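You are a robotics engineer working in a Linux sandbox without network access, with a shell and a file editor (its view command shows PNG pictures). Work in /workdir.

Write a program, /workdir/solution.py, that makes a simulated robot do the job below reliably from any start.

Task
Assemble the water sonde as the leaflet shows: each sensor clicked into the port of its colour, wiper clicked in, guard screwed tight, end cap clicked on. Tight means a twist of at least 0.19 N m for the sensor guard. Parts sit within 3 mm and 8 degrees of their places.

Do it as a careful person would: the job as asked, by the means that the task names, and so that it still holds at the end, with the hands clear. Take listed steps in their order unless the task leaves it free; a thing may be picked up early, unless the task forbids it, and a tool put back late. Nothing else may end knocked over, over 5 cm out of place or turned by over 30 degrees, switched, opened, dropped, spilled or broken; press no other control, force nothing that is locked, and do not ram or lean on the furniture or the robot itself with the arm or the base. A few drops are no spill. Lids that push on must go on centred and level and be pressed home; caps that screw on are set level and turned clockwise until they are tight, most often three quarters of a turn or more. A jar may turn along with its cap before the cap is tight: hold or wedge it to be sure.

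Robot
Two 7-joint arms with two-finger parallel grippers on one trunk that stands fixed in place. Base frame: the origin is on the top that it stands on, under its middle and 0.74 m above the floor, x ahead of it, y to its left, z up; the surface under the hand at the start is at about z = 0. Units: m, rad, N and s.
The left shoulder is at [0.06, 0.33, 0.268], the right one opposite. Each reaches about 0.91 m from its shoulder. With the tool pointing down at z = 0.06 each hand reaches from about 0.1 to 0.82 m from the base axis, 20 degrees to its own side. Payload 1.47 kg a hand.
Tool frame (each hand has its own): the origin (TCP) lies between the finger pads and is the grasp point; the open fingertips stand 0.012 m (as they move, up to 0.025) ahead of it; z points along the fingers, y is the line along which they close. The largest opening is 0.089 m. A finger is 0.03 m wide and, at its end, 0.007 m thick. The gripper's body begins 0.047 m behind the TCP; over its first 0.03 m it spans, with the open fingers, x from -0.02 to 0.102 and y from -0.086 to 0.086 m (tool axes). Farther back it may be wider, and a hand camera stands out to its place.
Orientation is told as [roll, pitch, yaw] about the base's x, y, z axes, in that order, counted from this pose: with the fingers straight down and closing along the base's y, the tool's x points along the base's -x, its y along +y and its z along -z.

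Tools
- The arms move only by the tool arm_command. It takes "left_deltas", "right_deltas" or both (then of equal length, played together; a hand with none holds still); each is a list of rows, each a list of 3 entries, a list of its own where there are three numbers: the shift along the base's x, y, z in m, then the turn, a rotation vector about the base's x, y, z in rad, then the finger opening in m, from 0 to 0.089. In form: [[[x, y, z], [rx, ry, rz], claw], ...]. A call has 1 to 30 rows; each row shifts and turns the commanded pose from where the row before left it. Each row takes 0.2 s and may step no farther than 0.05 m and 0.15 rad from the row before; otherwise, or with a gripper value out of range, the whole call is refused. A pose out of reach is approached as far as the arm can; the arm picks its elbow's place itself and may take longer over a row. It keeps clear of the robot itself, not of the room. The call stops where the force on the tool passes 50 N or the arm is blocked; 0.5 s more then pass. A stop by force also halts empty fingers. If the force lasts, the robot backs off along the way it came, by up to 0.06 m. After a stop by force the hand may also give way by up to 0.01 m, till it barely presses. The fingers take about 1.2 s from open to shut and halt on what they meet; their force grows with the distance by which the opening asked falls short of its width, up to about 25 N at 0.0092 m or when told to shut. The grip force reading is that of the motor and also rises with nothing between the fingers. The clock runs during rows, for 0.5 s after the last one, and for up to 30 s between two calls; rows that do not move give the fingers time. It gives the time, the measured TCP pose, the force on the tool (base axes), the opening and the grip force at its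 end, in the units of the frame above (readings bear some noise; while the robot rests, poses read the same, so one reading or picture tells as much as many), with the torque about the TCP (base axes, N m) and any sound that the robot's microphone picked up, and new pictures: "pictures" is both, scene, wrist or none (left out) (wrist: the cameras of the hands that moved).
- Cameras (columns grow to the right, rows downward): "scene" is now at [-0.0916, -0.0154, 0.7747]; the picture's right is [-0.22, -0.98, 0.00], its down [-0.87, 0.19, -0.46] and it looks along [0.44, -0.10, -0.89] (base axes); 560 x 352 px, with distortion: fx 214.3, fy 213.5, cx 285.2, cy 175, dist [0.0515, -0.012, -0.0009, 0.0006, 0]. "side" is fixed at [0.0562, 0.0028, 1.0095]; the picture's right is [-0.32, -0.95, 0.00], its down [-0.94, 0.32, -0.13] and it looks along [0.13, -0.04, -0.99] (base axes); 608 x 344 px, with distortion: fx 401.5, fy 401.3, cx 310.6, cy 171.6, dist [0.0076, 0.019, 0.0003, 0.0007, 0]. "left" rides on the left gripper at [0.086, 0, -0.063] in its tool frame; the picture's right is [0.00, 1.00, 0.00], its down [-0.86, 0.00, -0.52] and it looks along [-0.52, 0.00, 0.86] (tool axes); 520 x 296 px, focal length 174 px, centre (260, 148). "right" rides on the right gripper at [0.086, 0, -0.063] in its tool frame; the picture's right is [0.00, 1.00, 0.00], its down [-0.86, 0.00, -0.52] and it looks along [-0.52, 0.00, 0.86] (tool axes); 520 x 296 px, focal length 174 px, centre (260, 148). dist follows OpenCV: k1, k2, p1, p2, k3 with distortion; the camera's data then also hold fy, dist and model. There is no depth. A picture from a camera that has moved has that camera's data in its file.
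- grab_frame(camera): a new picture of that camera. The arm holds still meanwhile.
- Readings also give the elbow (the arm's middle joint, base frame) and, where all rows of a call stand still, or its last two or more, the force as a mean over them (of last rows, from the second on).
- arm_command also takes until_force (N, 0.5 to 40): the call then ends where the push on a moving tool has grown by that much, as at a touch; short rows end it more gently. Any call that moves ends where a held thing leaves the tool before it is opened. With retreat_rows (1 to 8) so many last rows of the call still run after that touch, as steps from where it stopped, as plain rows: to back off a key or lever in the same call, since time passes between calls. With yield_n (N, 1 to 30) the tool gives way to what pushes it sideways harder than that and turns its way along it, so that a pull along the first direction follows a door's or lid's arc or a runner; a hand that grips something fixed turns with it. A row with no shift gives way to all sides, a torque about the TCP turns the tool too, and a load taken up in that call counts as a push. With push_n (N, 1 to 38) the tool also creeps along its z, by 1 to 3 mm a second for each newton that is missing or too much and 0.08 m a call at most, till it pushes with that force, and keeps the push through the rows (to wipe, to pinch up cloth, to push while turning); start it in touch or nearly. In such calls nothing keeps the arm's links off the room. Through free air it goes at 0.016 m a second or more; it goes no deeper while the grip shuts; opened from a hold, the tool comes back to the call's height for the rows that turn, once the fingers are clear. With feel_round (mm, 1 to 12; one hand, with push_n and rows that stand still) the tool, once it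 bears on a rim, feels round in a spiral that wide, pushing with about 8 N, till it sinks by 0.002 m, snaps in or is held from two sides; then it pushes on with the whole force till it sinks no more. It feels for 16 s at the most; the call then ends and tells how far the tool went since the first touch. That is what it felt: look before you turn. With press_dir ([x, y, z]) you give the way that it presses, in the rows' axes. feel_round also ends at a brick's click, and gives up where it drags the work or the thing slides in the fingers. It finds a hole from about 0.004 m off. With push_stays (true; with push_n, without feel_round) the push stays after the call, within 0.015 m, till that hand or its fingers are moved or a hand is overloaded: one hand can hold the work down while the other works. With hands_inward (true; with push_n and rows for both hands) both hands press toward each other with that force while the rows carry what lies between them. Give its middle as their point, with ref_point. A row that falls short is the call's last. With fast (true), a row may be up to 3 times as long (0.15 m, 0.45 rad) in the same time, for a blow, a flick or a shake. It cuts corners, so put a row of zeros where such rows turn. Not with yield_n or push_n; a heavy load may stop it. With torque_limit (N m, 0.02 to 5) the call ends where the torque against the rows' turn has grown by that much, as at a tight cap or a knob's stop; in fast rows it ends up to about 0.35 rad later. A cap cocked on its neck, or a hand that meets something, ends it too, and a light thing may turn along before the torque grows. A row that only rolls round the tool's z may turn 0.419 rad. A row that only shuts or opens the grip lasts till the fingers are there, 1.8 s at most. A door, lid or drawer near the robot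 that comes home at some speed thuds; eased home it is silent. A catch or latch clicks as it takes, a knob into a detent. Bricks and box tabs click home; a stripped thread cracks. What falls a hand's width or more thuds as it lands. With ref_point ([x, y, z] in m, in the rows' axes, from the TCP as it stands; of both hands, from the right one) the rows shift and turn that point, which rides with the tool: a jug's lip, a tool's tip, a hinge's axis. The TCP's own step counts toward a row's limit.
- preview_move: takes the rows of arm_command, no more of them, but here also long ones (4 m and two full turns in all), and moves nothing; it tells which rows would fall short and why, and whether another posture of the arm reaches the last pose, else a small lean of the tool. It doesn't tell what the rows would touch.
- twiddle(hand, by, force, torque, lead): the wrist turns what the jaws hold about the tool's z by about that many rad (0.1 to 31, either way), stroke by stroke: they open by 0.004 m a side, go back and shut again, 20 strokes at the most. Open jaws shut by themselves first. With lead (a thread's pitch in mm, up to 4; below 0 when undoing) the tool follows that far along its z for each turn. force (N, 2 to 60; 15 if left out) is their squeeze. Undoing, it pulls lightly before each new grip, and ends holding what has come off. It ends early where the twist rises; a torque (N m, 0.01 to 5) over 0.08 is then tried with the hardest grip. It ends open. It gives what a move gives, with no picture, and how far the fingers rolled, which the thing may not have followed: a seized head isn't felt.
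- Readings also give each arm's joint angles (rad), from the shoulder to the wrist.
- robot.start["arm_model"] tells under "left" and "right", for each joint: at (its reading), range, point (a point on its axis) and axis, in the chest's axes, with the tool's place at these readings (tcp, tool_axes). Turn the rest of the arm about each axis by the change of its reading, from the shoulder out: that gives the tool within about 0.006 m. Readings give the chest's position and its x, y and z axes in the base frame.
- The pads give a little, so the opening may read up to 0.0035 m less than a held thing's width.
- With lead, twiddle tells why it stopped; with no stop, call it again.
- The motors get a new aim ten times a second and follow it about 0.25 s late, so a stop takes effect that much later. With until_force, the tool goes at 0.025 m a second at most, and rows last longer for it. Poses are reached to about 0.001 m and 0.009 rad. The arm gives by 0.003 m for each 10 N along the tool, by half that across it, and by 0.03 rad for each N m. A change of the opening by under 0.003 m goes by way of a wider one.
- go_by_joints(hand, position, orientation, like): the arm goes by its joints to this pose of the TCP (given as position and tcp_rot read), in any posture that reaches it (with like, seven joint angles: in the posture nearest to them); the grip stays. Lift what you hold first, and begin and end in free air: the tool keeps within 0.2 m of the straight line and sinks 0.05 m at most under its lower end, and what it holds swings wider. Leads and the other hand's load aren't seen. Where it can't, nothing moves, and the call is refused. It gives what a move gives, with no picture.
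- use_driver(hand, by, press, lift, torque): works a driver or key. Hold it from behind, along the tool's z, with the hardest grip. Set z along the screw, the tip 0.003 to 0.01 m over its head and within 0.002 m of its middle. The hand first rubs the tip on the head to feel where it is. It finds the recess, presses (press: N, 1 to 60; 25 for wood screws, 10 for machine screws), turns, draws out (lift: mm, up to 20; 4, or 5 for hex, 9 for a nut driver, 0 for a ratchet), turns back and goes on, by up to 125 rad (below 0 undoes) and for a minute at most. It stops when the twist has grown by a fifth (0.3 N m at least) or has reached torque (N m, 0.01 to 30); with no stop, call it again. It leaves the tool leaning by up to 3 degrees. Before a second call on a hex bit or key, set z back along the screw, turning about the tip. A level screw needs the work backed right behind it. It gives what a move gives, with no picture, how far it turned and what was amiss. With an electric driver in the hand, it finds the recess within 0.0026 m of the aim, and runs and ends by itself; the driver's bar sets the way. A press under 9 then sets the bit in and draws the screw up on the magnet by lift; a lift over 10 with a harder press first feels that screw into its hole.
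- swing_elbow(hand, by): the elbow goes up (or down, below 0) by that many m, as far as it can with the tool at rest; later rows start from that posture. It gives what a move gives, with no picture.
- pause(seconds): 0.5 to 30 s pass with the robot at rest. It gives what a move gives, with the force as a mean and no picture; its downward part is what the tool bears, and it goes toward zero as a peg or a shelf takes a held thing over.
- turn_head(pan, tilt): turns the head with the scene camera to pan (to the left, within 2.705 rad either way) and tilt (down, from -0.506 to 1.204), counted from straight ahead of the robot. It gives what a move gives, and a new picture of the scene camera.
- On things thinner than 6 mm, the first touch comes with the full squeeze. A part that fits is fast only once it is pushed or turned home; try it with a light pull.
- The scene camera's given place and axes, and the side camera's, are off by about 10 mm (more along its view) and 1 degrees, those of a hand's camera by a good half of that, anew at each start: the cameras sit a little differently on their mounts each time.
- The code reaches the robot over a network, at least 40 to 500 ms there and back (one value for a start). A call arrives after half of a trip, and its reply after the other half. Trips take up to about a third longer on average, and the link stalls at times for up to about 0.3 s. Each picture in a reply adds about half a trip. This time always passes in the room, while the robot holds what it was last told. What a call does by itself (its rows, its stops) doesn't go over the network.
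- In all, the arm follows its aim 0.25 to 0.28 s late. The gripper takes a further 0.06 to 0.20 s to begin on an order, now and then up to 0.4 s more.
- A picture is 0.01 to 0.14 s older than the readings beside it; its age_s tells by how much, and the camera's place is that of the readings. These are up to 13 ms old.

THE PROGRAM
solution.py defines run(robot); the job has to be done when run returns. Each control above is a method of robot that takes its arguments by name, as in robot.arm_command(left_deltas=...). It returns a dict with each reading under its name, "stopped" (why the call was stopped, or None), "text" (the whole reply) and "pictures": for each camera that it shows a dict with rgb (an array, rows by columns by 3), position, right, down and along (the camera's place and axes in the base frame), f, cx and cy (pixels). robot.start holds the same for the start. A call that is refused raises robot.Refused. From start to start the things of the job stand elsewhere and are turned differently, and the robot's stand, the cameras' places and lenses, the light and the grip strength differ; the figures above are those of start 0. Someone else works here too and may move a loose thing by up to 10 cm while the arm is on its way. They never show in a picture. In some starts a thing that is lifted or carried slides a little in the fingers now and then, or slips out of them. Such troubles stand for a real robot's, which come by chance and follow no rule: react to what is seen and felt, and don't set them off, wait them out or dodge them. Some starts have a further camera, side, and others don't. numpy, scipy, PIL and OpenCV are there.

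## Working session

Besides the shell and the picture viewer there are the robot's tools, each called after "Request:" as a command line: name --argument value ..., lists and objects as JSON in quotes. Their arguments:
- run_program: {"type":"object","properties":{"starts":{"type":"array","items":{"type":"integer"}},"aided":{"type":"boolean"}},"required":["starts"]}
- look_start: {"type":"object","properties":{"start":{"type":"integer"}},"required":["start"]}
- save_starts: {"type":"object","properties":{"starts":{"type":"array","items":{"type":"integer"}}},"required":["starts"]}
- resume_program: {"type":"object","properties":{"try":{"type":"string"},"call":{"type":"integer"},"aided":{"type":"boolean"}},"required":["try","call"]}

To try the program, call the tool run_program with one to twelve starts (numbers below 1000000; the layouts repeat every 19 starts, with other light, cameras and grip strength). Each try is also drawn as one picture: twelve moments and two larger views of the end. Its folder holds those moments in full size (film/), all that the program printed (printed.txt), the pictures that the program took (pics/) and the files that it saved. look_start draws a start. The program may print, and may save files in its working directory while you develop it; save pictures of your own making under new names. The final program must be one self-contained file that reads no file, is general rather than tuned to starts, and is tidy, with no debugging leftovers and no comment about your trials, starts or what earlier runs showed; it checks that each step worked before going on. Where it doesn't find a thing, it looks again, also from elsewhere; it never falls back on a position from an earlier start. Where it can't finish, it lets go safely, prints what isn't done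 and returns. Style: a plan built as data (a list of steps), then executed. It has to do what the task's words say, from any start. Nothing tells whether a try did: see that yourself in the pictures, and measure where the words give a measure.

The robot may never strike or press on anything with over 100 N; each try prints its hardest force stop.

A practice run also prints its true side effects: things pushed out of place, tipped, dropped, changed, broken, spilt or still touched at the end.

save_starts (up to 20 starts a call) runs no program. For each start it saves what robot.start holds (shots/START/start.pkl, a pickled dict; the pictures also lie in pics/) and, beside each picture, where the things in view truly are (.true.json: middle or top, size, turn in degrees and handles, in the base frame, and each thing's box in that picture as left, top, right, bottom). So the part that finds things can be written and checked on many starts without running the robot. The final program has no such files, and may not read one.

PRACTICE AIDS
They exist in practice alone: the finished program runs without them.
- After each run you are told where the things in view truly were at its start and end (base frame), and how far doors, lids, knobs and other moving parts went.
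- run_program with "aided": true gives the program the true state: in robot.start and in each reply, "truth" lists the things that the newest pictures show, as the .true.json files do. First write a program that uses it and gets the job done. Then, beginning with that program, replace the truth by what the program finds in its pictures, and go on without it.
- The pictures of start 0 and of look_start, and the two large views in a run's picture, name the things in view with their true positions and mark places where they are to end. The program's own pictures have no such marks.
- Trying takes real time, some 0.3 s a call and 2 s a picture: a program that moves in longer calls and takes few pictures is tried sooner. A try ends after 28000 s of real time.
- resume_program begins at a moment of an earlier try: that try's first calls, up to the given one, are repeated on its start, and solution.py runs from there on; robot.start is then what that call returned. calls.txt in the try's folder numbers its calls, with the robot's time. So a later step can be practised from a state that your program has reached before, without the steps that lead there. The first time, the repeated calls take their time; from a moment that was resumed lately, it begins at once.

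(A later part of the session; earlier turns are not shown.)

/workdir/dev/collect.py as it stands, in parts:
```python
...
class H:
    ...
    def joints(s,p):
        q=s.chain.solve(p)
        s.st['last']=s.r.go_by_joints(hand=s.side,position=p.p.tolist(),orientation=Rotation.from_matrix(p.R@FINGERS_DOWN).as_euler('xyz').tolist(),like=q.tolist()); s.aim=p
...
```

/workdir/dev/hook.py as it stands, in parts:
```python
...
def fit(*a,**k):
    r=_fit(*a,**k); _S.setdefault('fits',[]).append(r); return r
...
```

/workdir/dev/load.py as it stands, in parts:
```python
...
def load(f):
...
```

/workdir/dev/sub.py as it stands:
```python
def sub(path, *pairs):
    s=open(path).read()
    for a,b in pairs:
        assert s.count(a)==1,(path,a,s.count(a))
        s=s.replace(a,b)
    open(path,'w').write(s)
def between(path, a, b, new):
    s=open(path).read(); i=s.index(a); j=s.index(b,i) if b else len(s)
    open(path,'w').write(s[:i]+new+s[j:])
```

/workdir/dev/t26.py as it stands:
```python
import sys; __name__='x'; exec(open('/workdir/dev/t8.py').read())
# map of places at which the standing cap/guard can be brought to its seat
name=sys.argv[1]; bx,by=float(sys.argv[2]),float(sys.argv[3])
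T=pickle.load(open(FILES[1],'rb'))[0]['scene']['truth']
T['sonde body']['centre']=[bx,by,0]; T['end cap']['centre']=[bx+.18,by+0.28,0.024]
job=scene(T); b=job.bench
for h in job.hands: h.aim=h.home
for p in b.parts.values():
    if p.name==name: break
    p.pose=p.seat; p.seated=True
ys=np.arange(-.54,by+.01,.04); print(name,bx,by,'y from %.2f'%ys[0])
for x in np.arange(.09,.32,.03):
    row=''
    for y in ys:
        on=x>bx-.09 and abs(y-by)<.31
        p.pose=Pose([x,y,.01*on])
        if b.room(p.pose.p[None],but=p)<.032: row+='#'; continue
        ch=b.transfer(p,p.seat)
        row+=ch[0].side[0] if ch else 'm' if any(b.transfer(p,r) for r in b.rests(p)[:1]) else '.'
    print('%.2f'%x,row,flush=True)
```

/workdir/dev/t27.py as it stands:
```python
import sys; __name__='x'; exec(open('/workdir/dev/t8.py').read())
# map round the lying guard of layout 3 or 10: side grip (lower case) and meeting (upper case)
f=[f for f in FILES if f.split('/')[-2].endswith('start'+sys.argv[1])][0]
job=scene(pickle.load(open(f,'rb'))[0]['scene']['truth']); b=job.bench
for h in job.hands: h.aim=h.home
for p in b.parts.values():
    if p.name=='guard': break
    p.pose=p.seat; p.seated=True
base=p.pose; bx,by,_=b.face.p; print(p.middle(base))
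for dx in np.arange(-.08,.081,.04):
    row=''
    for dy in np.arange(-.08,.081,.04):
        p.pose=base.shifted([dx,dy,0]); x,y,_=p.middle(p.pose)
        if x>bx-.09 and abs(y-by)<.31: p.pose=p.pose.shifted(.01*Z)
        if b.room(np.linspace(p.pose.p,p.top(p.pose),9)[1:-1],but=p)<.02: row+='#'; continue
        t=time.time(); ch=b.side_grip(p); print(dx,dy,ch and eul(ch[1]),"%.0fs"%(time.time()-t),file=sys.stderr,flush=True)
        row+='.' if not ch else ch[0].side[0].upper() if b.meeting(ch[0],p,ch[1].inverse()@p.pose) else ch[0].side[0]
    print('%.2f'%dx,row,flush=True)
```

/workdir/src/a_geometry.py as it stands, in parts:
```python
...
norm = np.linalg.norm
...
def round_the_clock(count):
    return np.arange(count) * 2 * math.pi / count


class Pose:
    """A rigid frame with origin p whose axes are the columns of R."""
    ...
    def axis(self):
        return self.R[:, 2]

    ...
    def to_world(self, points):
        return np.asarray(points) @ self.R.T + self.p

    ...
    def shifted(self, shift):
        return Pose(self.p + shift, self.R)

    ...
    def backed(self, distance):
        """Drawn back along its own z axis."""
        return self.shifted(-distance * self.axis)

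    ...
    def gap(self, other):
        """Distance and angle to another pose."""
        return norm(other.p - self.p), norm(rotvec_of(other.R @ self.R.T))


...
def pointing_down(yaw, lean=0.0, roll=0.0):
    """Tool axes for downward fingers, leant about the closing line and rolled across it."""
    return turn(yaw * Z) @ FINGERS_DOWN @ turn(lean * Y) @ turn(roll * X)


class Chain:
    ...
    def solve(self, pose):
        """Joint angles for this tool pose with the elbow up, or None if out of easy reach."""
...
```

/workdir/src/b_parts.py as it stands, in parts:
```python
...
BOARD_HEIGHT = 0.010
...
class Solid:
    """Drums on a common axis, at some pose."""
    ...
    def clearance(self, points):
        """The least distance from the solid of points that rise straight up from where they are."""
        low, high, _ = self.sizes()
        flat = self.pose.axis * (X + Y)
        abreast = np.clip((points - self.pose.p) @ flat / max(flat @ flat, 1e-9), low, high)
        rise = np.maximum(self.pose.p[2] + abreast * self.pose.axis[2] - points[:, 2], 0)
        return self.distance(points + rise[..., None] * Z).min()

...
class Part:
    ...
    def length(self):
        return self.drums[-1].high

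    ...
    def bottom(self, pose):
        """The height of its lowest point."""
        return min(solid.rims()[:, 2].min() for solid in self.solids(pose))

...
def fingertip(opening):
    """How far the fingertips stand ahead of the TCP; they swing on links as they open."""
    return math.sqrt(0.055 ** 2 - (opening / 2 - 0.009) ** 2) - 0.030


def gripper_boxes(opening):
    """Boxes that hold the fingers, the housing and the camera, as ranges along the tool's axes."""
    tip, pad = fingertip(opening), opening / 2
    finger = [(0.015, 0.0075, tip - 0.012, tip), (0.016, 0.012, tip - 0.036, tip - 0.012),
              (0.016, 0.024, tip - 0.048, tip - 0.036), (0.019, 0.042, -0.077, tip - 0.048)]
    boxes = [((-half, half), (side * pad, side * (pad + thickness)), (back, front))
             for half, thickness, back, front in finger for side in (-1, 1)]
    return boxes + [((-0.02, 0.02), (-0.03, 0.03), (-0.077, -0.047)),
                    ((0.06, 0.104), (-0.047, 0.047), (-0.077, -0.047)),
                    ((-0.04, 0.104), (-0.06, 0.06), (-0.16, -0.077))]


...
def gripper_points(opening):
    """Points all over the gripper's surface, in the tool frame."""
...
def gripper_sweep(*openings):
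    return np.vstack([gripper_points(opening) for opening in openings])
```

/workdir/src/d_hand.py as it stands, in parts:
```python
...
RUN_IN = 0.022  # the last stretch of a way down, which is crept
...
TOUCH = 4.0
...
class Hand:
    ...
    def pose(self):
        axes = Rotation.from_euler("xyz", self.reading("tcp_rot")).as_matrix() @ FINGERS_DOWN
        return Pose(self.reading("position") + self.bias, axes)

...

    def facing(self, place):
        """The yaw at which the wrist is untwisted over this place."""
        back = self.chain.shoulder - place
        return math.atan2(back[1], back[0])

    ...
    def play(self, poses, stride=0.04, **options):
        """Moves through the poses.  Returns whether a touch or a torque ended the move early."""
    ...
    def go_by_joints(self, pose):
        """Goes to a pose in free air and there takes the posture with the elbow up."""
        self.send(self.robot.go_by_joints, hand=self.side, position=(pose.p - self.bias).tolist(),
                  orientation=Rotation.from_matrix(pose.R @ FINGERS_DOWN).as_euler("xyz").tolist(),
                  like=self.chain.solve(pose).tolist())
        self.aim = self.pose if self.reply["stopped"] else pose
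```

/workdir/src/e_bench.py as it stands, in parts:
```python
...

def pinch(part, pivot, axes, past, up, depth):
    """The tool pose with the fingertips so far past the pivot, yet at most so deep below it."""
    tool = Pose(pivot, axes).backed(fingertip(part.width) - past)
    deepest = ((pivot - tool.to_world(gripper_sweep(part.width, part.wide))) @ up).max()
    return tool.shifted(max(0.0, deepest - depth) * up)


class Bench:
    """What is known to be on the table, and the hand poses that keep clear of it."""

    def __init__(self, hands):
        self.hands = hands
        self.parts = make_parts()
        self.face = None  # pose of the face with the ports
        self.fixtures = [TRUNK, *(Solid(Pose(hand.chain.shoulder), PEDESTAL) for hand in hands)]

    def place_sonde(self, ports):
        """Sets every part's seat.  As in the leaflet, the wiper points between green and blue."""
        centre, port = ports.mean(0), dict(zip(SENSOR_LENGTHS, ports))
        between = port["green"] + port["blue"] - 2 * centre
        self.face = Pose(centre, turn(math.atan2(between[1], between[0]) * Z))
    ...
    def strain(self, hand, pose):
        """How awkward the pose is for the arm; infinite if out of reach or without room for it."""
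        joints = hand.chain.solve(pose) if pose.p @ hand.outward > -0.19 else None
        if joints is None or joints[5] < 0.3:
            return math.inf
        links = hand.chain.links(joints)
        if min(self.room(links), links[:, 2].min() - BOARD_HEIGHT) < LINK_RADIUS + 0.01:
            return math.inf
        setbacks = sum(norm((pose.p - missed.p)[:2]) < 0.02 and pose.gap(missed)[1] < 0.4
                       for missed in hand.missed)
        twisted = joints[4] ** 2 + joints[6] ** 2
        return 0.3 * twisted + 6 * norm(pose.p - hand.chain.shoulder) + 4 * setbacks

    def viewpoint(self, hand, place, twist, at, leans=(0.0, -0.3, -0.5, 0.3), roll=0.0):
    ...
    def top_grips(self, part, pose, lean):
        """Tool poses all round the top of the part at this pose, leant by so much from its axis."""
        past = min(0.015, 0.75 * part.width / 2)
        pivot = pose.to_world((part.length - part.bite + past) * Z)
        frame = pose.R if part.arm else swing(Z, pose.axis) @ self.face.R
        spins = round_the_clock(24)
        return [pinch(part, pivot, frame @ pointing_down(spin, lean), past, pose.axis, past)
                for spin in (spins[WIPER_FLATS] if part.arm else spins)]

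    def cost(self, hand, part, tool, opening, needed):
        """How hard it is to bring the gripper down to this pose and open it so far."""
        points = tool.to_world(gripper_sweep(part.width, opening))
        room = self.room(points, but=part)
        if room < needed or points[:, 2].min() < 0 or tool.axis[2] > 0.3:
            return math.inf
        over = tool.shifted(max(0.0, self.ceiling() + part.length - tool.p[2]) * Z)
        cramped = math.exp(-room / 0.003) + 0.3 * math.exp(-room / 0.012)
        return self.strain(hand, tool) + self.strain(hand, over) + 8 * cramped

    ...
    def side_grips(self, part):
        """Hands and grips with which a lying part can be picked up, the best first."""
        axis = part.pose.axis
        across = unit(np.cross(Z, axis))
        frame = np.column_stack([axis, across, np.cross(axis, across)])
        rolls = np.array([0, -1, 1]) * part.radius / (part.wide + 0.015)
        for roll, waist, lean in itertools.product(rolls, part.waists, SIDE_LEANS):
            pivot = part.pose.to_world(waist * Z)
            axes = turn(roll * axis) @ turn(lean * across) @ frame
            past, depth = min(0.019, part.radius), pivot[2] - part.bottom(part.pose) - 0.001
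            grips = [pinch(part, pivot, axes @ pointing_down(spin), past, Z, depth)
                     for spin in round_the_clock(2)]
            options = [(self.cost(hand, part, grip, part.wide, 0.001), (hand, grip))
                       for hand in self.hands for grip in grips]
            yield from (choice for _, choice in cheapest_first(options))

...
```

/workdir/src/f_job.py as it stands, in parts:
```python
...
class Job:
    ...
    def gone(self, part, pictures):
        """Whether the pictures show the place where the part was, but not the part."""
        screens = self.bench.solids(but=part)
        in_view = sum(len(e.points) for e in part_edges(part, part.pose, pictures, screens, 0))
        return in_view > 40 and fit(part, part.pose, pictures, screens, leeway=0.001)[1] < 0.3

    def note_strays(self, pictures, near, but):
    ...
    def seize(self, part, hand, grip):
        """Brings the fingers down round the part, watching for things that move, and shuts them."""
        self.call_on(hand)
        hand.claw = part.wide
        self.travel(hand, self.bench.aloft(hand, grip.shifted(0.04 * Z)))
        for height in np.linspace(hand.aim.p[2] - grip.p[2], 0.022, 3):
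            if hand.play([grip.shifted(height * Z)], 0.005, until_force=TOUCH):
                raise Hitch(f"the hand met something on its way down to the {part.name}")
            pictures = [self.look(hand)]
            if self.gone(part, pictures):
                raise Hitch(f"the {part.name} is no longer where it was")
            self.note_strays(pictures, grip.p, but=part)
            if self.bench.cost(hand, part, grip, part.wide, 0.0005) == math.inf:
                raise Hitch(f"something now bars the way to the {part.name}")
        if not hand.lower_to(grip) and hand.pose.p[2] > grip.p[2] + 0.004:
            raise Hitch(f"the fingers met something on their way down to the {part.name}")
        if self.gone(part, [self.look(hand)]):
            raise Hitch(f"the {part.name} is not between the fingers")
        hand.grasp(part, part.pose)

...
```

Request:
run_program --starts '[19005,38007,57012,76013,95015,114016,133017,152003,171010,190004,209008,228014]'

```text
start 19005: the program ran to its end; ended at 1094 s after 596 calls; force stops 0; side effects: none; picture: runs/024_start19005/film.png
truly, at the start (base frame, m): oxygen sensor middle [0.252, 0.238, 0.058], turned -90.0 degrees; turbidity sensor middle [0.252, 0.162, 0.055], turned -90.0 degrees; acidity sensor middle [0.252, 0.276, 0.052], turned -90.0 degrees; salinity sensor middle [0.252, 0.124, 0.049], turned -90.0 degrees; wiper middle [0.252, 0.193, 0.068], turned -90.0 degrees; sensor guard middle [0.274, -0.127, 0.069], turned 149.0 degrees; end cap middle [0.272, -0.283, 0.024], turned 33.0 degrees; sonde leaflet middle [0.577, 0.01, 0.133], turned -89.0 degrees; sonde body middle [0.252, 0.005, 0.059], turned -90.0 degrees; sonde kit board middle [0.307, 0.005, 0.013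], turned -90.0 degrees
truly, at the end (base frame, m): oxygen sensor middle [0.264, -0.006, 0.14], turned -90.0 degrees; turbidity sensor middle [0.264, 0.017, 0.137], turned 0.0 degrees; acidity sensor middle [0.241, 0.017, 0.134], turned -105.0 degrees; salinity sensor middle [0.241, -0.006, 0.131], turned -75.0 degrees; wiper middle [0.253, -0.002, 0.15], turned -88.0 degrees; sensor guard middle [0.252, 0.005, 0.155], turned -145.0 degrees; end cap middle [0.252, 0.005, 0.222], turned 78.0 degrees
The sonde is assembled.

start 38007: the program ran to its end; ended at 1271 s after 632 calls; force stops 0; side effects: none; picture: runs/024_start38007/film.png
truly, at the start (base frame, m): oxygen sensor middle [0.252, 0.238, 0.058], turned -90.0 degrees; turbidity sensor middle [0.252, 0.162, 0.055], turned -90.0 degrees; acidity sensor middle [0.252, 0.276, 0.052], turned -90.0 degrees; salinity sensor middle [0.252, 0.124, 0.049], turned -90.0 degrees; wiper middle [0.252, 0.193, 0.068], turned -90.0 degrees; sensor guard middle [0.339, -0.275, 0.069], turned -78.0 degrees; end cap middle [0.169, -0.233, 0.024], turned -41.0 degrees; sonde leaflet middle [0.577, 0.005, 0.133], turned -90.0 degrees; sonde body middle [0.252, 0.005, 0.059], turned -90.0 degrees; sonde kit board middle [0.307, 0.005, 0.013], turned -90.0 degrees
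truly, at the end (base frame, m): oxygen sensor middle [0.264, -0.007, 0.14], turned -90.0 degrees; turbidity sensor middle [0.264, 0.017, 0.137], turned 0.0 degrees; acidity sensor middle [0.24, 0.017, 0.134], turned -105.0 degrees; salinity sensor middle [0.24, -0.007, 0.131], turned -74.0 degrees; wiper middle [0.252, -0.002, 0.15], turned -89.0 degrees; sensor guard middle [0.252, 0.005, 0.155], turned 1.0 degrees; end cap middle [0.252, 0.005, 0.222], turned 4.0 degrees
While trying to click the end cap on: the end cap slipped out of the fingers.
The sonde is assembled.

start 57012: the program ran to its end; ended at 1192 s after 648 calls; force stops 0; side effects: none; picture: runs/024_start57012/film.png
truly, at the start (base frame, m): oxygen sensor middle [0.302, 0.288, 0.058], turned -90.0 degrees; turbidity sensor middle [0.302, 0.212, 0.055], turned -90.0 degrees; acidity sensor middle [0.302, 0.326, 0.052], turned -90.0 degrees; salinity sensor middle [0.302, 0.174, 0.049], turned -90.0 degrees; wiper middle [0.302, 0.243, 0.068], turned -90.0 degrees; sensor guard middle [0.362, -0.153, 0.069], turned 159.0 degrees; end cap middle [0.305, -0.272, 0.02], turned -52.0 degrees; sonde body middle [0.302, 0.055, 0.059], turned -90.0 degrees; sonde kit board middle [0.357, 0.055, 0.013], turned -90.0 degrees; sonde leaflet middle [0.627, 0.055, 0.133], turned -90.0 degrees
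truly, at the end (base frame, m): oxygen sensor middle [0.314, 0.043, 0.14], turned -105.0 degrees; turbidity sensor middle [0.313, 0.067, 0.137], turned 0.0 degrees; acidity sensor middle [0.29, 0.067, 0.134], turned -105.0 degrees; salinity sensor middle [0.29, 0.043, 0.131], turned -60.0 degrees; wiper middle [0.302, 0.048, 0.15], turned -87.0 degrees; sensor guard middle [0.302, 0.055, 0.155], turned -141.0 degrees; end cap middle [0.302, 0.055, 0.222], turned -17.0 degrees
While trying to click the end cap on: the end cap slipped out of the fingers.
The sonde is assembled.

start 76013: the program ran to its end; ended at 1155 s after 599 calls; force stops 0; side effects: none; picture: runs/024_start76013/film.png
truly, at the start (base frame, m): oxygen sensor middle [0.302, 0.238, 0.058], turned -90.0 degrees; turbidity sensor middle [0.302, 0.162, 0.055], turned -90.0 degrees; acidity sensor middle [0.302, 0.276, 0.052], turned -90.0 degrees; salinity sensor middle [0.302, 0.124, 0.049], turned -90.0 degrees; wiper middle [0.302, 0.193, 0.068], turned -90.0 degrees; sensor guard middle [0.346, -0.137, 0.069], turned -8.0 degrees; end cap middle [0.337, -0.251, 0.024], turned -21.0 degrees; sonde leaflet middle [0.627, 0.005, 0.133], turned -90.0 degrees; sonde body middle [0.302, 0.005, 0.059], turned -90.0 degrees; sonde kit board middle [0.357, 0.005, 0.013], turned -90.0 degrees
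truly, at the end (base frame, m): oxygen sensor middle [0.313, -0.007, 0.14], turned -105.0 degrees; turbidity sensor middle [0.314, 0.017, 0.137], turned 0.0 degrees; acidity sensor middle [0.29, 0.017, 0.134], turned -105.0 degrees; salinity sensor middle [0.29, -0.007, 0.131], turned -75.0 degrees; wiper middle [0.302, -0.002, 0.15], turned -89.0 degrees; sensor guard middle [0.302, 0.005, 0.155], turned 40.0 degrees; end cap middle [0.302, 0.005, 0.222], turned 24.0 degrees
The sonde is assembled.

start 95015: the program ran to its end; ended at 1209 s after 621 calls; force stops 0; side effects: none; picture: runs/024_start95015/film.png
truly, at the start (base frame, m): oxygen sensor middle [0.302, 0.238, 0.058], turned -90.0 degrees; turbidity sensor middle [0.302, 0.162, 0.055], turned -90.0 degrees; acidity sensor middle [0.302, 0.276, 0.052], turned -90.0 degrees; salinity sensor middle [0.302, 0.124, 0.049], turned -90.0 degrees; wiper middle [0.302, 0.193, 0.068], turned -90.0 degrees; sensor guard middle [0.393, -0.243, 0.069], turned 137.0 degrees; end cap middle [0.267, -0.211, 0.024], turned 121.0 degrees; sonde leaflet middle [0.627, 0.005, 0.133], turned -90.0 degrees; sonde body middle [0.302, 0.005, 0.059], turned -90.0 degrees; sonde kit board middle [0.357, 0.005, 0.013], turned -90.0 degrees
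truly, at the end (base frame, m): oxygen sensor middle [0.314, -0.006, 0.14], turned -105.0 degrees; turbidity sensor middle [0.314, 0.017, 0.137], turned 0.0 degrees; acidity sensor middle [0.291, 0.017, 0.134], turned -105.0 degrees; salinity sensor middle [0.29, -0.006, 0.131], turned -74.0 degrees; wiper middle [0.302, -0.002, 0.15], turned -90.0 degrees; sensor guard middle [0.302, 0.006, 0.155], turned -143.0 degrees; end cap middle [0.302, 0.006, 0.222], turned 151.0 degrees
The sonde is assembled.

start 114016: the program ran to its end; ended at 1018 s after 591 calls; force stops 0; side effects: none; picture: runs/024_start114016/film.png
truly, at the start (base frame, m): oxygen sensor middle [0.252, 0.288, 0.058], turned -90.0 degrees; turbidity sensor middle [0.252, 0.212, 0.055], turned -90.0 degrees; acidity sensor middle [0.252, 0.326, 0.052], turned -90.0 degrees; salinity sensor middle [0.252, 0.174, 0.049], turned -90.0 degrees; wiper middle [0.252, 0.243, 0.068], turned -90.0 degrees; sensor guard middle [0.293, -0.235, 0.069], turned -78.0 degrees; end cap middle [0.34, -0.092, 0.024], turned -56.0 degrees; sonde leaflet middle [0.577, 0.055, 0.133], turned -90.0 degrees; sonde body middle [0.252, 0.055, 0.059], turned -90.0 degrees; sonde kit board middle [0.307, 0.055, 0.013], turned -90.0 degrees; collection tube middle [0.434, 0.0, 0.755], turned -90.0 degrees
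truly, at the end (base frame, m): oxygen sensor middle [0.264, 0.043, 0.14], turned 120.0 degrees; turbidity sensor middle [0.264, 0.067, 0.137], turned -1.0 degrees; acidity sensor middle [0.24, 0.067, 0.134], turned 120.0 degrees; salinity sensor middle [0.24, 0.043, 0.131], turned -75.0 degrees; wiper middle [0.252, 0.048, 0.15], turned -88.0 degrees; sensor guard middle [0.252, 0.055, 0.155], turned 1.0 degrees; end cap middle [0.252, 0.055, 0.222], turned -41.0 degrees
The sonde is assembled.

start 133017: the program ran to its end; ended at 1173 s after 585 calls; force stops 0; side effects: none; picture: runs/024_start133017/film.png
truly, at the start (base frame, m): oxygen sensor middle [0.252, 0.288, 0.058], turned -90.0 degrees; turbidity sensor middle [0.252, 0.212, 0.055], turned -90.0 degrees; acidity sensor middle [0.252, 0.326, 0.052], turned -90.0 degrees; salinity sensor middle [0.252, 0.174, 0.049], turned -90.0 degrees; wiper middle [0.252, 0.243, 0.068], turned -90.0 degrees; sensor guard middle [0.326, -0.074, 0.069], turned -102.0 degrees; end cap middle [0.21, -0.15, 0.024], turned -103.0 degrees; sonde leaflet middle [0.578, 0.079, 0.133], turned -91.0 degrees; sonde body middle [0.252, 0.055, 0.059], turned -90.0 degrees; sonde kit board middle [0.307, 0.055, 0.013], turned -90.0 degrees
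truly, at the end (base frame, m): oxygen sensor middle [0.264, 0.044, 0.14], turned 120.0 degrees; turbidity sensor middle [0.264, 0.067, 0.137], turned 0.0 degrees; acidity sensor middle [0.241, 0.067, 0.134], turned 120.0 degrees; salinity sensor middle [0.241, 0.044, 0.131], turned -75.0 degrees; wiper middle [0.253, 0.048, 0.15], turned -89.0 degrees; sensor guard middle [0.252, 0.055, 0.155], turned -50.0 degrees; end cap middle [0.252, 0.055, 0.222], turned -88.0 degrees
The sonde is assembled.

start 152003: the program ran to its end; ended at 1191 s after 569 calls; force stops 0; side effects: none; picture: runs/024_start152003/film.png
truly, at the start (base frame, m): oxygen sensor middle [0.302, 0.188, 0.058], turned -90.0 degrees; turbidity sensor middle [0.302, 0.112, 0.055], turned -90.0 degrees; acidity sensor middle [0.302, 0.226, 0.052], turned -90.0 degrees; salinity sensor middle [0.302, 0.074, 0.049], turned -90.0 degrees; wiper middle [0.302, 0.143, 0.068], turned -90.0 degrees; sensor guard middle [0.137, -0.183, 0.029], turned 85.0 degrees; end cap middle [0.397, -0.228, 0.024], turned 113.0 degrees; sonde body middle [0.302, -0.045, 0.059], turned -90.0 degrees; sonde kit board middle [0.357, -0.045, 0.013], turned -90.0 degrees; sonde leaflet middle [0.628, -0.042, 0.133], turned -92.0 degrees
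truly, at the end (base frame, m): oxygen sensor middle [0.314, -0.057, 0.14], turned -105.0 degrees; turbidity sensor middle [0.314, -0.033, 0.137], turned 0.0 degrees; acidity sensor middle [0.29, -0.033, 0.134], turned -102.0 degrees; salinity sensor middle [0.29, -0.057, 0.131], turned -75.0 degrees; wiper middle [0.302, -0.052, 0.15], turned -89.0 degrees; sensor guard middle [0.137, -0.183, 0.029], turned 85.0 degrees; end cap middle [0.397, -0.228, 0.024], turned 113.0 degrees
While trying to set the guard on its thread: the fingers met something on their way down to the guard.
While trying to set the guard on its thread: the guard is no longer where it was.
While trying to set the guard on its thread: the fingers met something on their way down to the guard.
While trying to set the guard on its thread: the fingers met something on their way down to the guard.
While trying to set the guard on its thread: the fingers met something on their way down to the guard.
While trying to set the guard on its thread: the fingers met something on their way down to the guard.
While trying to set the guard on its thread: the fingers met something on their way down to the guard.
Not done: set the guard on its thread; screw the guard tight; click the end cap on; take the hands away.

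start 171010: the program ran to its end; ended at 1232 s after 664 calls; force stops 0; side effects: none; picture: runs/024_start171010/film.png
truly, at the start (base frame, m): oxygen sensor middle [0.302, 0.138, 0.058], turned -90.0 degrees; turbidity sensor middle [0.302, 0.062, 0.055], turned -90.0 degrees; acidity sensor middle [0.302, 0.176, 0.052], turned -90.0 degrees; salinity sensor middle [0.302, 0.024, 0.049], turned -90.0 degrees; wiper middle [0.302, 0.093, 0.068], turned -90.0 degrees; sensor guard middle [0.281, -0.496, 0.029], turned 177.0 degrees; end cap middle [0.339, -0.323, 0.024], turned -172.0 degrees; sonde body middle [0.302, -0.095, 0.059], turned -90.0 degrees; sonde kit board middle [0.357, -0.095, 0.013], turned -90.0 degrees; sonde leaflet middle [0.627, -0.095, 0.133], turned -90.0 degrees
truly, at the end (base frame, m): oxygen sensor middle [0.314, -0.107, 0.14], turned -105.0 degrees; turbidity sensor middle [0.314, -0.083, 0.137], turned 0.0 degrees; acidity sensor middle [0.29, -0.083, 0.134], turned -105.0 degrees; salinity sensor middle [0.29, -0.107, 0.131], turned -75.0 degrees; wiper middle [0.302, -0.102, 0.15], turned -89.0 degrees; sensor guard middle [0.302, -0.095, 0.155], turned -178.0 degrees; end cap middle [0.302, -0.095, 0.222], turned -147.0 degrees; sonde body middle [0.302, -0.095, 0.059], turned -90.0 degrees
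While trying to click the end cap on: the end cap is no longer where it was.
The sonde is assembled.

start 190004: the program ran to its end; ended at 1202 s after 647 calls; force stops 0; side effects: none; picture: runs/024_start190004/film.png
truly, at the start (base frame, m): oxygen sensor middle [0.252, 0.288, 0.058], turned -90.0 degrees; turbidity sensor middle [0.252, 0.212, 0.055], turned -90.0 degrees; acidity sensor middle [0.252, 0.326, 0.052], turned -90.0 degrees; salinity sensor middle [0.252, 0.174, 0.049], turned -90.0 degrees; wiper middle [0.252, 0.243, 0.068], turned -90.0 degrees; sensor guard middle [0.186, 0.171, 0.069], turned -2.0 degrees; end cap middle [0.242, -0.268, 0.021], turned -111.0 degrees; sonde leaflet middle [0.576, 0.036, 0.133], turned -91.0 degrees; sonde body middle [0.252, 0.055, 0.059], turned -90.0 degrees; sonde kit board middle [0.307, 0.055, 0.013], turned -90.0 degrees
truly, at the end (base frame, m): oxygen sensor middle [0.263, 0.043, 0.14], turned 120.0 degrees; turbidity sensor middle [0.263, 0.067, 0.137], turned 0.0 degrees; acidity sensor middle [0.24, 0.067, 0.134], turned 124.0 degrees; salinity sensor middle [0.24, 0.043, 0.131], turned -135.0 degrees; wiper middle [0.252, 0.048, 0.15], turned -88.0 degrees; sensor guard middle [0.252, 0.055, 0.155], turned -57.0 degrees; end cap middle [0.252, 0.055, 0.222], turned -38.0 degrees
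The sonde is assembled.

start 209008: the program ran to its end; ended at 1144 s after 628 calls; force stops 0; side effects: none; picture: runs/024_start209008/film.png
truly, at the start (base frame, m): oxygen sensor middle [0.302, 0.288, 0.058], turned -90.0 degrees; turbidity sensor middle [0.302, 0.212, 0.055], turned -90.0 degrees; acidity sensor middle [0.302, 0.326, 0.052], turned -90.0 degrees; salinity sensor middle [0.302, 0.174, 0.049], turned -90.0 degrees; wiper middle [0.302, 0.243, 0.068], turned -90.0 degrees; sensor guard middle [0.219, 0.212, 0.069], turned 139.0 degrees; end cap middle [0.398, -0.121, 0.024], turned 166.0 degrees; sonde leaflet middle [0.627, 0.055, 0.133], turned -90.0 degrees; sonde body middle [0.302, 0.055, 0.059], turned -90.0 degrees; sonde kit board middle [0.357, 0.055, 0.013], turned -90.0 degrees
truly, at the end (base frame, m): oxygen sensor middle [0.314, 0.044, 0.14], turned -101.0 degrees; turbidity sensor middle [0.314, 0.067, 0.137], turned 0.0 degrees; acidity sensor middle [0.29, 0.067, 0.134], turned -101.0 degrees; salinity sensor middle [0.29, 0.044, 0.131], turned -78.0 degrees; wiper middle [0.302, 0.048, 0.15], turned -88.0 degrees; sensor guard middle [0.302, 0.055, 0.155], turned 78.0 degrees; end cap middle [0.302, 0.055, 0.222], turned -164.0 degrees
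The sonde is assembled.

start 228014: the program ran to its end; ended at 1364 s after 696 calls; force stops 0; side effects: none; picture: runs/024_start228014/film.png
truly, at the start (base frame, m): oxygen sensor middle [0.302, 0.188, 0.058], turned -90.0 degrees; turbidity sensor middle [0.302, 0.112, 0.055], turned -90.0 degrees; acidity sensor middle [0.302, 0.226, 0.052], turned -90.0 degrees; salinity sensor middle [0.302, 0.074, 0.049], turned -90.0 degrees; wiper middle [0.302, 0.143, 0.068], turned -90.0 degrees; sensor guard middle [0.368, -0.315, 0.069], turned 100.0 degrees; end cap middle [0.201, -0.236, 0.021], turned -169.0 degrees; sonde body middle [0.302, -0.045, 0.059], turned -90.0 degrees; sonde kit board middle [0.357, -0.045, 0.013], turned -90.0 degrees; sonde leaflet middle [0.633, -0.032, 0.133], turned -90.0 degrees
truly, at the end (base frame, m): oxygen sensor middle [0.314, -0.057, 0.14], turned -102.0 degrees; turbidity sensor middle [0.314, -0.033, 0.137], turned 16.0 degrees; acidity sensor middle [0.291, -0.033, 0.134], turned -105.0 degrees; salinity sensor middle [0.291, -0.057, 0.131], turned -75.0 degrees; wiper middle [0.302, -0.052, 0.15], turned -90.0 degrees; sensor guard middle [0.302, -0.045, 0.155], turned -163.0 degrees; end cap middle [0.302, -0.045, 0.222], turned 6.0 degrees
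While trying to click the end cap on: the end cap slipped out of the fingers.
While trying to click the end cap on: the end cap slipped out of the fingers.
The sonde is assembled.
```

```bash
cd /workdir; sed -n '/set the guard/,$p' runs/024_start152003/dev.log | head -24 | cut -c1-150; grep cal runs/024_start152003/dev.log; python - <<'E'
import pickle,numpy as np
from scipy.spatial.transform import Rotation as R
np.set_printoptions(precision=1,suppress=True)
pics,ev,cal,face=pickle.load(open('runs/024_start152003/dev.pkl','rb'))
for e in [e for e in ev if e[0]=='there' and e[1]=='guard'][:10]:
    g=pics[e[4]][2][1]; print(e[4],g[0]*1e3,R.from_matrix(g[1]@np.diag([-1,1,-1])).as_euler('xyz')*57.3,g[2])
E
```

```text
 759.8 c388 p87 set the guard on its thread
 776.9 c398 p90   see guard 0.84 0.83 0.25 at [ 137. -183.   27.] tilt 89.1
 776.9 c398 p90   found guard at [ 137. -183.   27.] tilt 90.0
 794.5 c402 p91   there guard 0.92
 799.6 c404 p92   there guard 0.92
 804.7 c406 p93   there guard 0.82
 810.7 c410 p93 HITCH the fingers met something on their way down to the guard
 822.4 c415 p93 set the guard on its thread
 836.9 c424 p96   see guard 0.84 0.84 0.35 at [ 137. -183.   27.] tilt 89.4
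 836.9 c424 p96   found guard at [ 137. -183.   27.] tilt 90.0
 856.7 c428 p97   there guard 0.93
 861.9 c430 p98   there guard 0.91
 867.0 c432 p99   there guard 0.30
 867.0 c432 p99 HITCH the guard is no longer where it was
 878.9 c437 p99 set the guard on its thread
 893.4 c446 p102   see guard 0.83 0.83 0.27 at [ 137. -183.   27.] tilt 89.2
 893.4 c446 p102   found guard at [ 137. -183.   27.] tilt 90.0
 912.5 c450 p103   there guard 0.93
 917.6 c452 p104   there guard 0.91
 922.8 c454 p105   there guard 0.67
 928.9 c458 p105 HITCH the fingers met something on their way down to the guard
 942.0 c464 p105 set the guard on its thread
 956.5 c473 p108   see guard 0.86 0.86 0.28 at [ 137. -183.   27.] tilt 89.5
 956.5 c473 p108   found guard at [ 137. -183.   27.] tilt 90.0
  60.6 c34 p9   cal left 7 [302.2 -44.7 108.9] miss 0.17 [-3.9  0.4 -6.1]
 102.0 c57 p16   cal right 7 [302.8 -44.1 108.2] miss 0.13 [0.7 3.6 0.9]
90 [ 140.7 -182.6  234.6] [ -0.7 -31.5 176.1] 0.0849
91 [ 139.6 -182.2  140.3] [ -0.7 -31.5 176.1] 0.0849
92 [ 139.3 -182.    48.5] [ -0.7 -31.5 176.1] 0.0849
96 [ 140.8 -181.9  235.4] [ -0.7 -31.5 176.3] 0.0854
97 [ 140.  -181.9  141.7] [ -0.7 -31.5 176.3] 0.0854
98 [ 140.1 -182.    49.3] [ -0.7 -31.6 176.3] 0.0854
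102 [ 139.3 -181.6  233.6] [ -0.6 -31.5 176.2] 0.085
103 [ 139.5 -181.3  140.9] [ -0.6 -31.5 176.2] 0.085
104 [ 139.6 -181.4   48.7] [ -0.6 -31.5 176.2] 0.085
108 [ 139.6 -182.8  236.2] [ -0.1 -31.6 175.3] 0.0847
```

```bash
cd /workdir; for r in 38007 57012 228014; do echo $r; sed -n '/click the end cap/,$p' runs/024_start$r/dev.log | grep -v "there\|see \|ELBOW\|SWING\|click the" | sed 's/; the commanded.*//' | cut -c1-175; done
```

```text
38007
1088.0 c548 p100   found end cap at [ 169. -232.   23.] tilt 0.0
1119.4 c562 p104   grasp right rot [  -0.1  -23.  -150. ] q [ 0.1 -0.5  0.7  3.   0.4  1.  -0.2] open 0.0217 foot [10.7  0.  42.9] F [-0.2  0.   0.1] at [ 169. -233.   24.] ti
1125.5 c564 p104    heard thud
1125.5 c564 p104    STOP stopped in row 14 (right hand): the held thing left the tool
1125.5 c564 p104 HITCH the end cap slipped out of the fingers
1173.8 c588 p110   found end cap at [ 219. -153.   24.] tilt 0.0
1214.0 c605 p114   grasp left rot [ -0.1   0.2 106. ] q [ 0.6  0.5  0.6  2.1 -0.4  0.7  0.3] open 0.0217 foot [ 0.3  0.  40.1] F [-1.1 -0.3  0.5] at [ 219. -153.   24.] tilt 0
1233.2 c613 p116   inspect q0.68/0.66 foot moved [-0.9  0.  -0.9] rot -1.8  at [252.   5. 253.] tilt 0.4
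1245.8 c619 p116    heard snap
1245.8 c619 p116   put True [-0.1  0.  -1.3] F [ 1.2  0.2 -0.2] at [252.   5. 221.] tilt 0.4
1263.4 c630 p119   seat q0.86 end cap [-0.6  0.6 -0.9] at [251.   6. 221.] tilt 3.2
1263.4 c630 p119 take the hands away
1270.5 c632 p119 END
57012
1018.5 c559 p102   found end cap at [ 305. -273.   19.] tilt 15.5
1048.1 c574 p106   grasp right rot [-15.2  -2.6 165.6] q [-0.  -0.4  0.2  3.   0.7  0.5 -0.2] open 0.0219 foot [-0.5  0.  40.6] F [-0.1 -0.2  0.1] at [ 305. -272.   19.] tilt 
1053.7 c576 p106    heard thud
1053.7 c576 p106    STOP stopped in row 14 (right hand): the held thing left the tool
1053.7 c576 p106 HITCH the end cap slipped out of the fingers
1097.3 c600 p112   found end cap at [ 321. -220.   25.] tilt 0.0
1124.3 c615 p116   grasp right rot [   0.    -0.2 -150.3] q [ 0.1 -0.3  0.4  2.9  0.2  0.5 -0.3] open 0.022 foot [ 0.2  0.  40.4] F [ 0.3 -0.7  0. ] at [ 321. -220.   25.] til
1139.9 c621 p116     left h row 1
1148.5 c627 p118   inspect q0.66/0.62 foot moved [-0.4 -0.  -0.1] rot 2.0  at [303.  55. 252.] tilt 0.3
1160.7 c633 p118    heard snap
1160.7 c633 p118   put True [-0.2  1.7 -0.5] F [ 0.5  1.3 -3. ] at [302.  56. 222.] tilt 0.2
1186.7 c646 p121   seat q0.88 end cap [-0.5  0.2 -1.2] at [302.  55. 221.] tilt 1.8
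1186.7 c646 p121 take the hands away
1191.9 c648 p121 END
228014
1127.5 c579 p104   found end cap at [ 201. -236.   21.] tilt 17.7
1160.7 c594 p108   grasp right rot [   3.1  -16.7 -166.4] q [ 0.2 -0.5  0.4  3.   0.3  0.9  0.1] open 0.0218 foot [16.  -0.  40.9] F [-0.8 -0.1 -0.5] at [ 201. -236.   21.] ti
1164.9 c596 p108    STOP stopped in row 7 (right hand): the held thing left the tool
1164.9 c596 p108 HITCH the end cap slipped out of the fingers
1191.3 c610 p111   found end cap at [ 188. -237.   19.] tilt 12.6
1223.5 c625 p115   grasp right rot [   2.1  -22.  -166.4] q [ 0.3 -0.4  0.3  3.   0.2  0.9  0.1] open 0.0214 foot [16.5  0.  41.3] F [-0.2 -0.8 -0.8] at [ 188. -238.   19.] ti
1227.8 c627 p115    STOP stopped in row 7 (right hand): the held thing left the tool
1227.8 c627 p115 HITCH the end cap slipped out of the fingers
1274.3 c652 p121   found end cap at [ 156. -171.   14.] tilt 0.0
1305.6 c667 p125   grasp right rot [  -0.1  -22.9 -105.4] q [ 0.2 -0.4  1.   2.9  0.3  0.9 -0.4] open 0.0218 foot [11.3  0.  42.9] F [0.2 0.5 0.9] at [ 155. -170.   14.] tilt 
1326.8 c677 p127   inspect q0.65/0.61 foot moved [-0.1  0.  -1.4] rot -0.5  at [301. -43. 250.] tilt 0.3
1339.5 c683 p127    heard snap
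1339.5 c683 p127   put True [-0.1  0.8 -4. ] F [-0.7 -0.6  1. ] at [302. -44. 219.] tilt 0.1
1357.0 c694 p130   seat q0.89 end cap [-0.1 -0.5 -0.8] at [303. -46. 222.] tilt 2.4
1357.0 c694 p130 take the hands away
1364.2 c696 p130 END
```

```bash
cd /workdir; cat > solution.py <<'E'
import numpy as np
def run(robot):
    r=robot.start; print(r['right_position'],r['right_force'],r['right_moment'],r['right_joint angles'])
    for i in range(4):
        r=robot.arm_command(right_deltas=[[[0,0,-0.0015],[0,0,0],0.085]]+[[[0,0,0],[0,0,0],0.085]]*4)
        print(r['right_position'],r['right_force'],r['right_moment'],r['stopped'])
    print(robot.start['arm_model']['right']['range'] if 'arm_model' in robot.start else '')
    robot.turn_head(pan=-0.6,tilt=1.2); robot.grab_frame(camera='right')
    robot.go_by_joints(hand='left',position=[0.17,0.06,0.12],orientation=[0,-0.9,1.57]); robot.grab_frame(camera='left')
E
```

```text
(no output)
```

Request:
resume_program --try "024_start152003" --call 409 --aided true

```text
start 152003: the program crashed; ended at 819 s after 7 calls; force stops 0; side effects: sonde guard is still touched; picture: runs/025_start152003/film.png
truly, at the start (base frame, m): oxygen sensor middle [0.302, 0.188, 0.058], turned -90.0 degrees; turbidity sensor middle [0.302, 0.112, 0.055], turned -90.0 degrees; acidity sensor middle [0.302, 0.226, 0.052], turned -90.0 degrees; salinity sensor middle [0.302, 0.074, 0.049], turned -90.0 degrees; wiper middle [0.302, 0.143, 0.068], turned -90.0 degrees; sensor guard middle [0.137, -0.183, 0.029], turned 85.0 degrees; end cap middle [0.397, -0.228, 0.024], turned 113.0 degrees; sonde body middle [0.302, -0.045, 0.059], turned -90.0 degrees; sonde kit board middle [0.357, -0.045, 0.013], turned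 -90.0 degrees; sonde leaflet middle [0.628, -0.042, 0.133], turned -92.0 degrees
truly, at the end (base frame, m): oxygen sensor middle [0.314, -0.057, 0.14], turned -105.0 degrees; turbidity sensor middle [0.314, -0.033, 0.137], turned 0.0 degrees; acidity sensor middle [0.29, -0.033, 0.134], turned -102.0 degrees; salinity sensor middle [0.29, -0.057, 0.131], turned -75.0 degrees; wiper middle [0.302, -0.052, 0.15], turned -89.0 degrees; sensor guard middle [0.137, -0.183, 0.029], turned 85.0 degrees; end cap middle [0.397, -0.228, 0.024], turned 113.0 degrees; sonde body middle [0.302, -0.045, 0.059], turned -90.0 degrees; sonde kit board middle [0.357, -0.045, 0.013], turned -90.0 degrees
[0.1415, -0.1824, 0.0342] [-1.0, 0.7, 0.4] [0.01, 0.06, -0.02] [0.119, -0.288, 0.595, 2.964, 0.653, 0.97, 0.206]
[0.1414, -0.1824, 0.0332] [-0.4, 0.4, -0.1] [0.02, -0.01, 0.0] None
[0.1417, -0.1829, 0.0329] [1.2, -0.3, 3.6] [-0.02, -0.14, -0.01] None
[0.1418, -0.1828, 0.0326] [-1.3, 0.5, 7.5] [-0.1, -0.4, -0.01] None
[0.1423, -0.1824, 0.032] [-3.3, -2.1, 15.3] [-0.16, -0.77, -0.12] None
[[-3.05433, 3.05433], [-2.02458, 2.05949], [-3.05433, 3.05433], [-0.05236, 3.15905], [-3.05433, 3.05433], [-1.65806, 3.10669], [-3.05433, 3.05433]]
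Traceback (most recent call last):
  File "solution.py", line 9, in run
    robot.go_by_joints(hand='left',position=[0.17,0.06,0.12],orientation=[0,-0.9,1.57]); robot.grab_frame(camera='left')
    ~~~~~~~~~~~~~~~~~~^^^^^^^^^^^^^^^^^^^^^^^^^^^^^^^^^^^^^^^^^^^^^^^^^^^^^^^^^^^^^^^^^
Refused: it found no way there; nothing moved
```

```bash
cd /workdir; cat > solution.py <<'E'
import numpy as np
def run(robot):
    for dz in [0,0.004,0.004,0.004,0.004,0.02,0.03,0.04,0.04,0.04,0.04]:
        r=robot.arm_command(right_deltas=[[[0,0,dz],[0,0,0],0.0]],pictures='wrist')
        t=[t for t in r['truth'] if t['name']=='end cap']
        print(r['right_position'][2],r['right_opening'],t and (((np.array(t[0]['centre'])-r['right_position'])*1e3).round(1),t[0]['tilt']),r['stopped'] or '')
E
```

```text
(no output)
```

Request:
resume_program --try "024_start228014" --call 625 --aided true

```text
start 228014: the program ran to its end; ended at 1235 s after 11 calls; force stops 0; side effects: none; picture: runs/026_start228014/film.png
truly, at the start (base frame, m): oxygen sensor middle [0.302, 0.188, 0.058], turned -90.0 degrees; turbidity sensor middle [0.302, 0.112, 0.055], turned -90.0 degrees; acidity sensor middle [0.302, 0.226, 0.052], turned -90.0 degrees; salinity sensor middle [0.302, 0.074, 0.049], turned -90.0 degrees; wiper middle [0.302, 0.143, 0.068], turned -90.0 degrees; sensor guard middle [0.368, -0.315, 0.069], turned 100.0 degrees; end cap middle [0.201, -0.236, 0.021], turned -169.0 degrees; sonde body middle [0.302, -0.045, 0.059], turned -90.0 degrees; sonde kit board middle [0.357, -0.045, 0.013], turned -90.0 degrees; sonde leaflet middle [0.633, -0.032, 0.133], turned -90.0 degrees
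truly, at the end (base frame, m): oxygen sensor middle [0.314, -0.057, 0.14], turned -102.0 degrees; turbidity sensor middle [0.314, -0.033, 0.137], turned 16.0 degrees; acidity sensor middle [0.291, -0.033, 0.134], turned -105.0 degrees; salinity sensor middle [0.291, -0.057, 0.131], turned -75.0 degrees; wiper middle [0.302, -0.052, 0.15], turned -90.0 degrees; sensor guard middle [0.302, -0.045, 0.155], turned -163.0 degrees; end cap middle [0.182, -0.244, 0.014], turned -136.0 degrees; sonde body middle [0.302, -0.045, 0.059], turned -90.0 degrees; sonde kit board middle [0.357, -0.045, 0.013], turned -90.0 degrees
0.0494 0.0217 (array([ -3.8,  -2.4, -30.4]), 13) 
0.0531 0.0217 (array([ -4.2,  -2. , -30.1]), 13) 
0.0569 0.0217 (array([ -4.3,  -2.2, -29.9]), 13) 
0.0612 0.0217 (array([ -4. ,  -2. , -30.2]), 13) 
0.065 0.0217 (array([ -3.8,  -1.9, -30. ]), 13) 
0.0843 0.0221 (array([ -5. ,  -2.9, -39.3]), 4) 
0.0973 0.0 (array([ -9. ,  -8.9, -83.3]), 0) stopped in row 1 (right hand): the held thing left the tool; the commanded pose is now the measured one
0.137 0.0 (array([  -9.3,  -10.4, -123. ]), 0) 
0.1771 0.0 (array([  -8.9,  -12.3, -163.1]), 0) 
0.216 0.0 (array([  -6.8,   -8.3, -202. ]), 0) 
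0.257 0.0 (array([  -7.2,   -9.3, -243. ]), 0)
```

```bash
cd /workdir; cat > /tmp/e.py <<'E'
exec(open('dev/sub.py').read())
sub('src/b_parts.py',('((-0.02, 0.02), (-0.03, 0.03), (-0.077, -0.047))','((-0.02, 0.031), (-0.03, 0.03), (-0.077, -0.047))'))
between('src/e_bench.py','def pinch(','class Bench','''def pinch(part, pivot, axes, past, up, depth):
    """The tool pose with the fingertips so far past the pivot, yet at most so deep below it."""
    tool = Pose(pivot, axes).backed(fingertip(part.width) - past)
    points = gripper_sweep(part.width, part.wide)
    deepest = ((pivot - tool.to_world(points[points[:, 2] > 0])) @ up).max()
    return tool.shifted(max(0.0, deepest - depth) * up)


def side_pinch(part, pivot, axes):
    """The deepest pinch on a lying part that keeps the gripper's housing off it, or None."""
    depth = pivot[2] - part.bottom(part.pose) - 0.001
    for share in (1.0, 0.85, 0.7, 0.55, 0.4):
        grip = pinch(part, pivot, axes, share * min(0.019, part.radius), Z, depth)
        points = grip.to_world(gripper_points(part.wide))
        if Solid(part.pose, part.drums).clearance(points) > 0.004:
            return grip
    return None


''')
sub('src/e_bench.py',('''            past, depth = min(0.019, part.radius), pivot[2] - part.bottom(part.pose) - 0.001
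            grips = [pinch(part, pivot, axes @ pointing_down(spin), past, Z, depth)
                     for spin in round_the_clock(2)]
''','''            grips = [side_pinch(part, pivot, axes @ pointing_down(spin)) for spin in (0, math.pi)]
'''),('''for hand in self.hands for grip in grips]''','''for hand in self.hands for grip in grips if grip]'''),
('''        """Tool poses all round the top of the part at this pose, leant by so much from its axis."""
        past = min(0.015, 0.75 * part.width / 2)
''','''        """Tool poses all round the top of the part at this pose, leant by so much from its axis.

        Leaning fingers have their lower corners near that axis, so that they hold a good length.
        """
        past = 0.009 / max(math.tan(abs(lean)), 0.45)
'''),('''        points = tool.to_world(gripper_sweep(part.width, opening))
        room = self.room(points, but=part)
        if room < needed or points[:, 2].min() < 0 or tool.axis[2] > 0.3:
''','''        gripper = gripper_sweep(part.width, opening)
        points = tool.to_world(gripper)
        floor = np.where(gripper[:, 2] > 0, 0.0, BOARD_HEIGHT + 0.004)
        room = self.room(points, but=part)
        if room < needed or (points[:, 2] < floor).any() or tool.axis[2] > 0.3:
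'''),('''        joints = hand.chain.solve(pose) if pose.p @ hand.outward > -0.19 else None
        if joints is None or joints[5] < 0.3:
''','''        joints = hand.chain.solve(pose) if pose.p @ hand.outward > -0.19 else None
        if joints is None or joints[5] < 0.3 or hand.shuns(pose):
'''),('''        setbacks = sum(norm((pose.p - missed.p)[:2]) < 0.02 and pose.gap(missed)[1] < 0.4
                       for missed in hand.missed)
        twisted = joints[4] ** 2 + joints[6] ** 2
        return 0.3 * twisted + 6 * norm(pose.p - hand.chain.shoulder) + 4 * setbacks
''','''        return 0.3 * (joints[4] ** 2 + joints[6] ** 2) + 6 * norm(pose.p - hand.chain.shoulder)
'''))
sub('src/d_hand.py',('''    def facing(self''','''    def shuns(self, pose):
        """Whether it has twice failed to get to this pose, or to one over or under it."""
        return sum(norm((pose.p - missed.p)[:2]) < 0.01 and pose.gap(missed)[1] < 0.15
                   for missed in self.missed) > 1

    def facing(self'''))
sub('src/f_job.py',('''            if hand.play([grip.shifted(height * Z)], 0.005, until_force=TOUCH):
''','''            if hand.play([grip.shifted(height * Z)], 0.005, until_force=TOUCH):
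                hand.missed.append(grip)
'''),('''> grip.p[2] + 0.004:
''','''> grip.p[2] + 0.004:
            hand.missed.append(grip)
'''),('grip.p[2], 0.022, 3)','grip.p[2], RUN_IN, 3)'),
('''        return in_view > 40 and fit(part, part.pose, pictures, screens, leeway=0.001)[1] < 0.3
''','''        share = fit(part, part.pose, pictures, screens, leeway=part.gap / 7)[1]
        return in_view > 40 and share < 0.3
'''))
E
python /tmp/e.py; awk 'length>100{print FILENAME":"FNR}' src/*.py; dev/build.sh dev/hook.py
export OMP_NUM_THREADS=1; (timeout 570 python dev/t26.py "end cap" .252 -.095 > /tmp/m1.txt &  timeout 570 python dev/t27.py 3 > /tmp/m2.txt 2>/tmp/m2.err; wait); cat /tmp/m1.txt /tmp/m2.txt; grep "^0.0 0.0 " /tmp/m2.err
```

```text
1844 solution.py
end cap 0.252 -0.095 y from -0.54
0.09 rrr#####.r.#
0.12 rrrr####rlr.
0.15 rrrrr##rrll.
0.18 rrrrrrrrrl##
0.21 rrrrrrrrr###
0.24 rrrrrrrrr###
0.27 rrrrrrrrr###
0.30 rrrrrrrrr###
[ 0.14 -0.18  0.03]
-0.08 #...#
-0.04 #.LR#
0.00 #RRRL
0.04 RRRRL
0.08 RRLR#
0.0 0.0 [  0. -32. 180.] 10s
```

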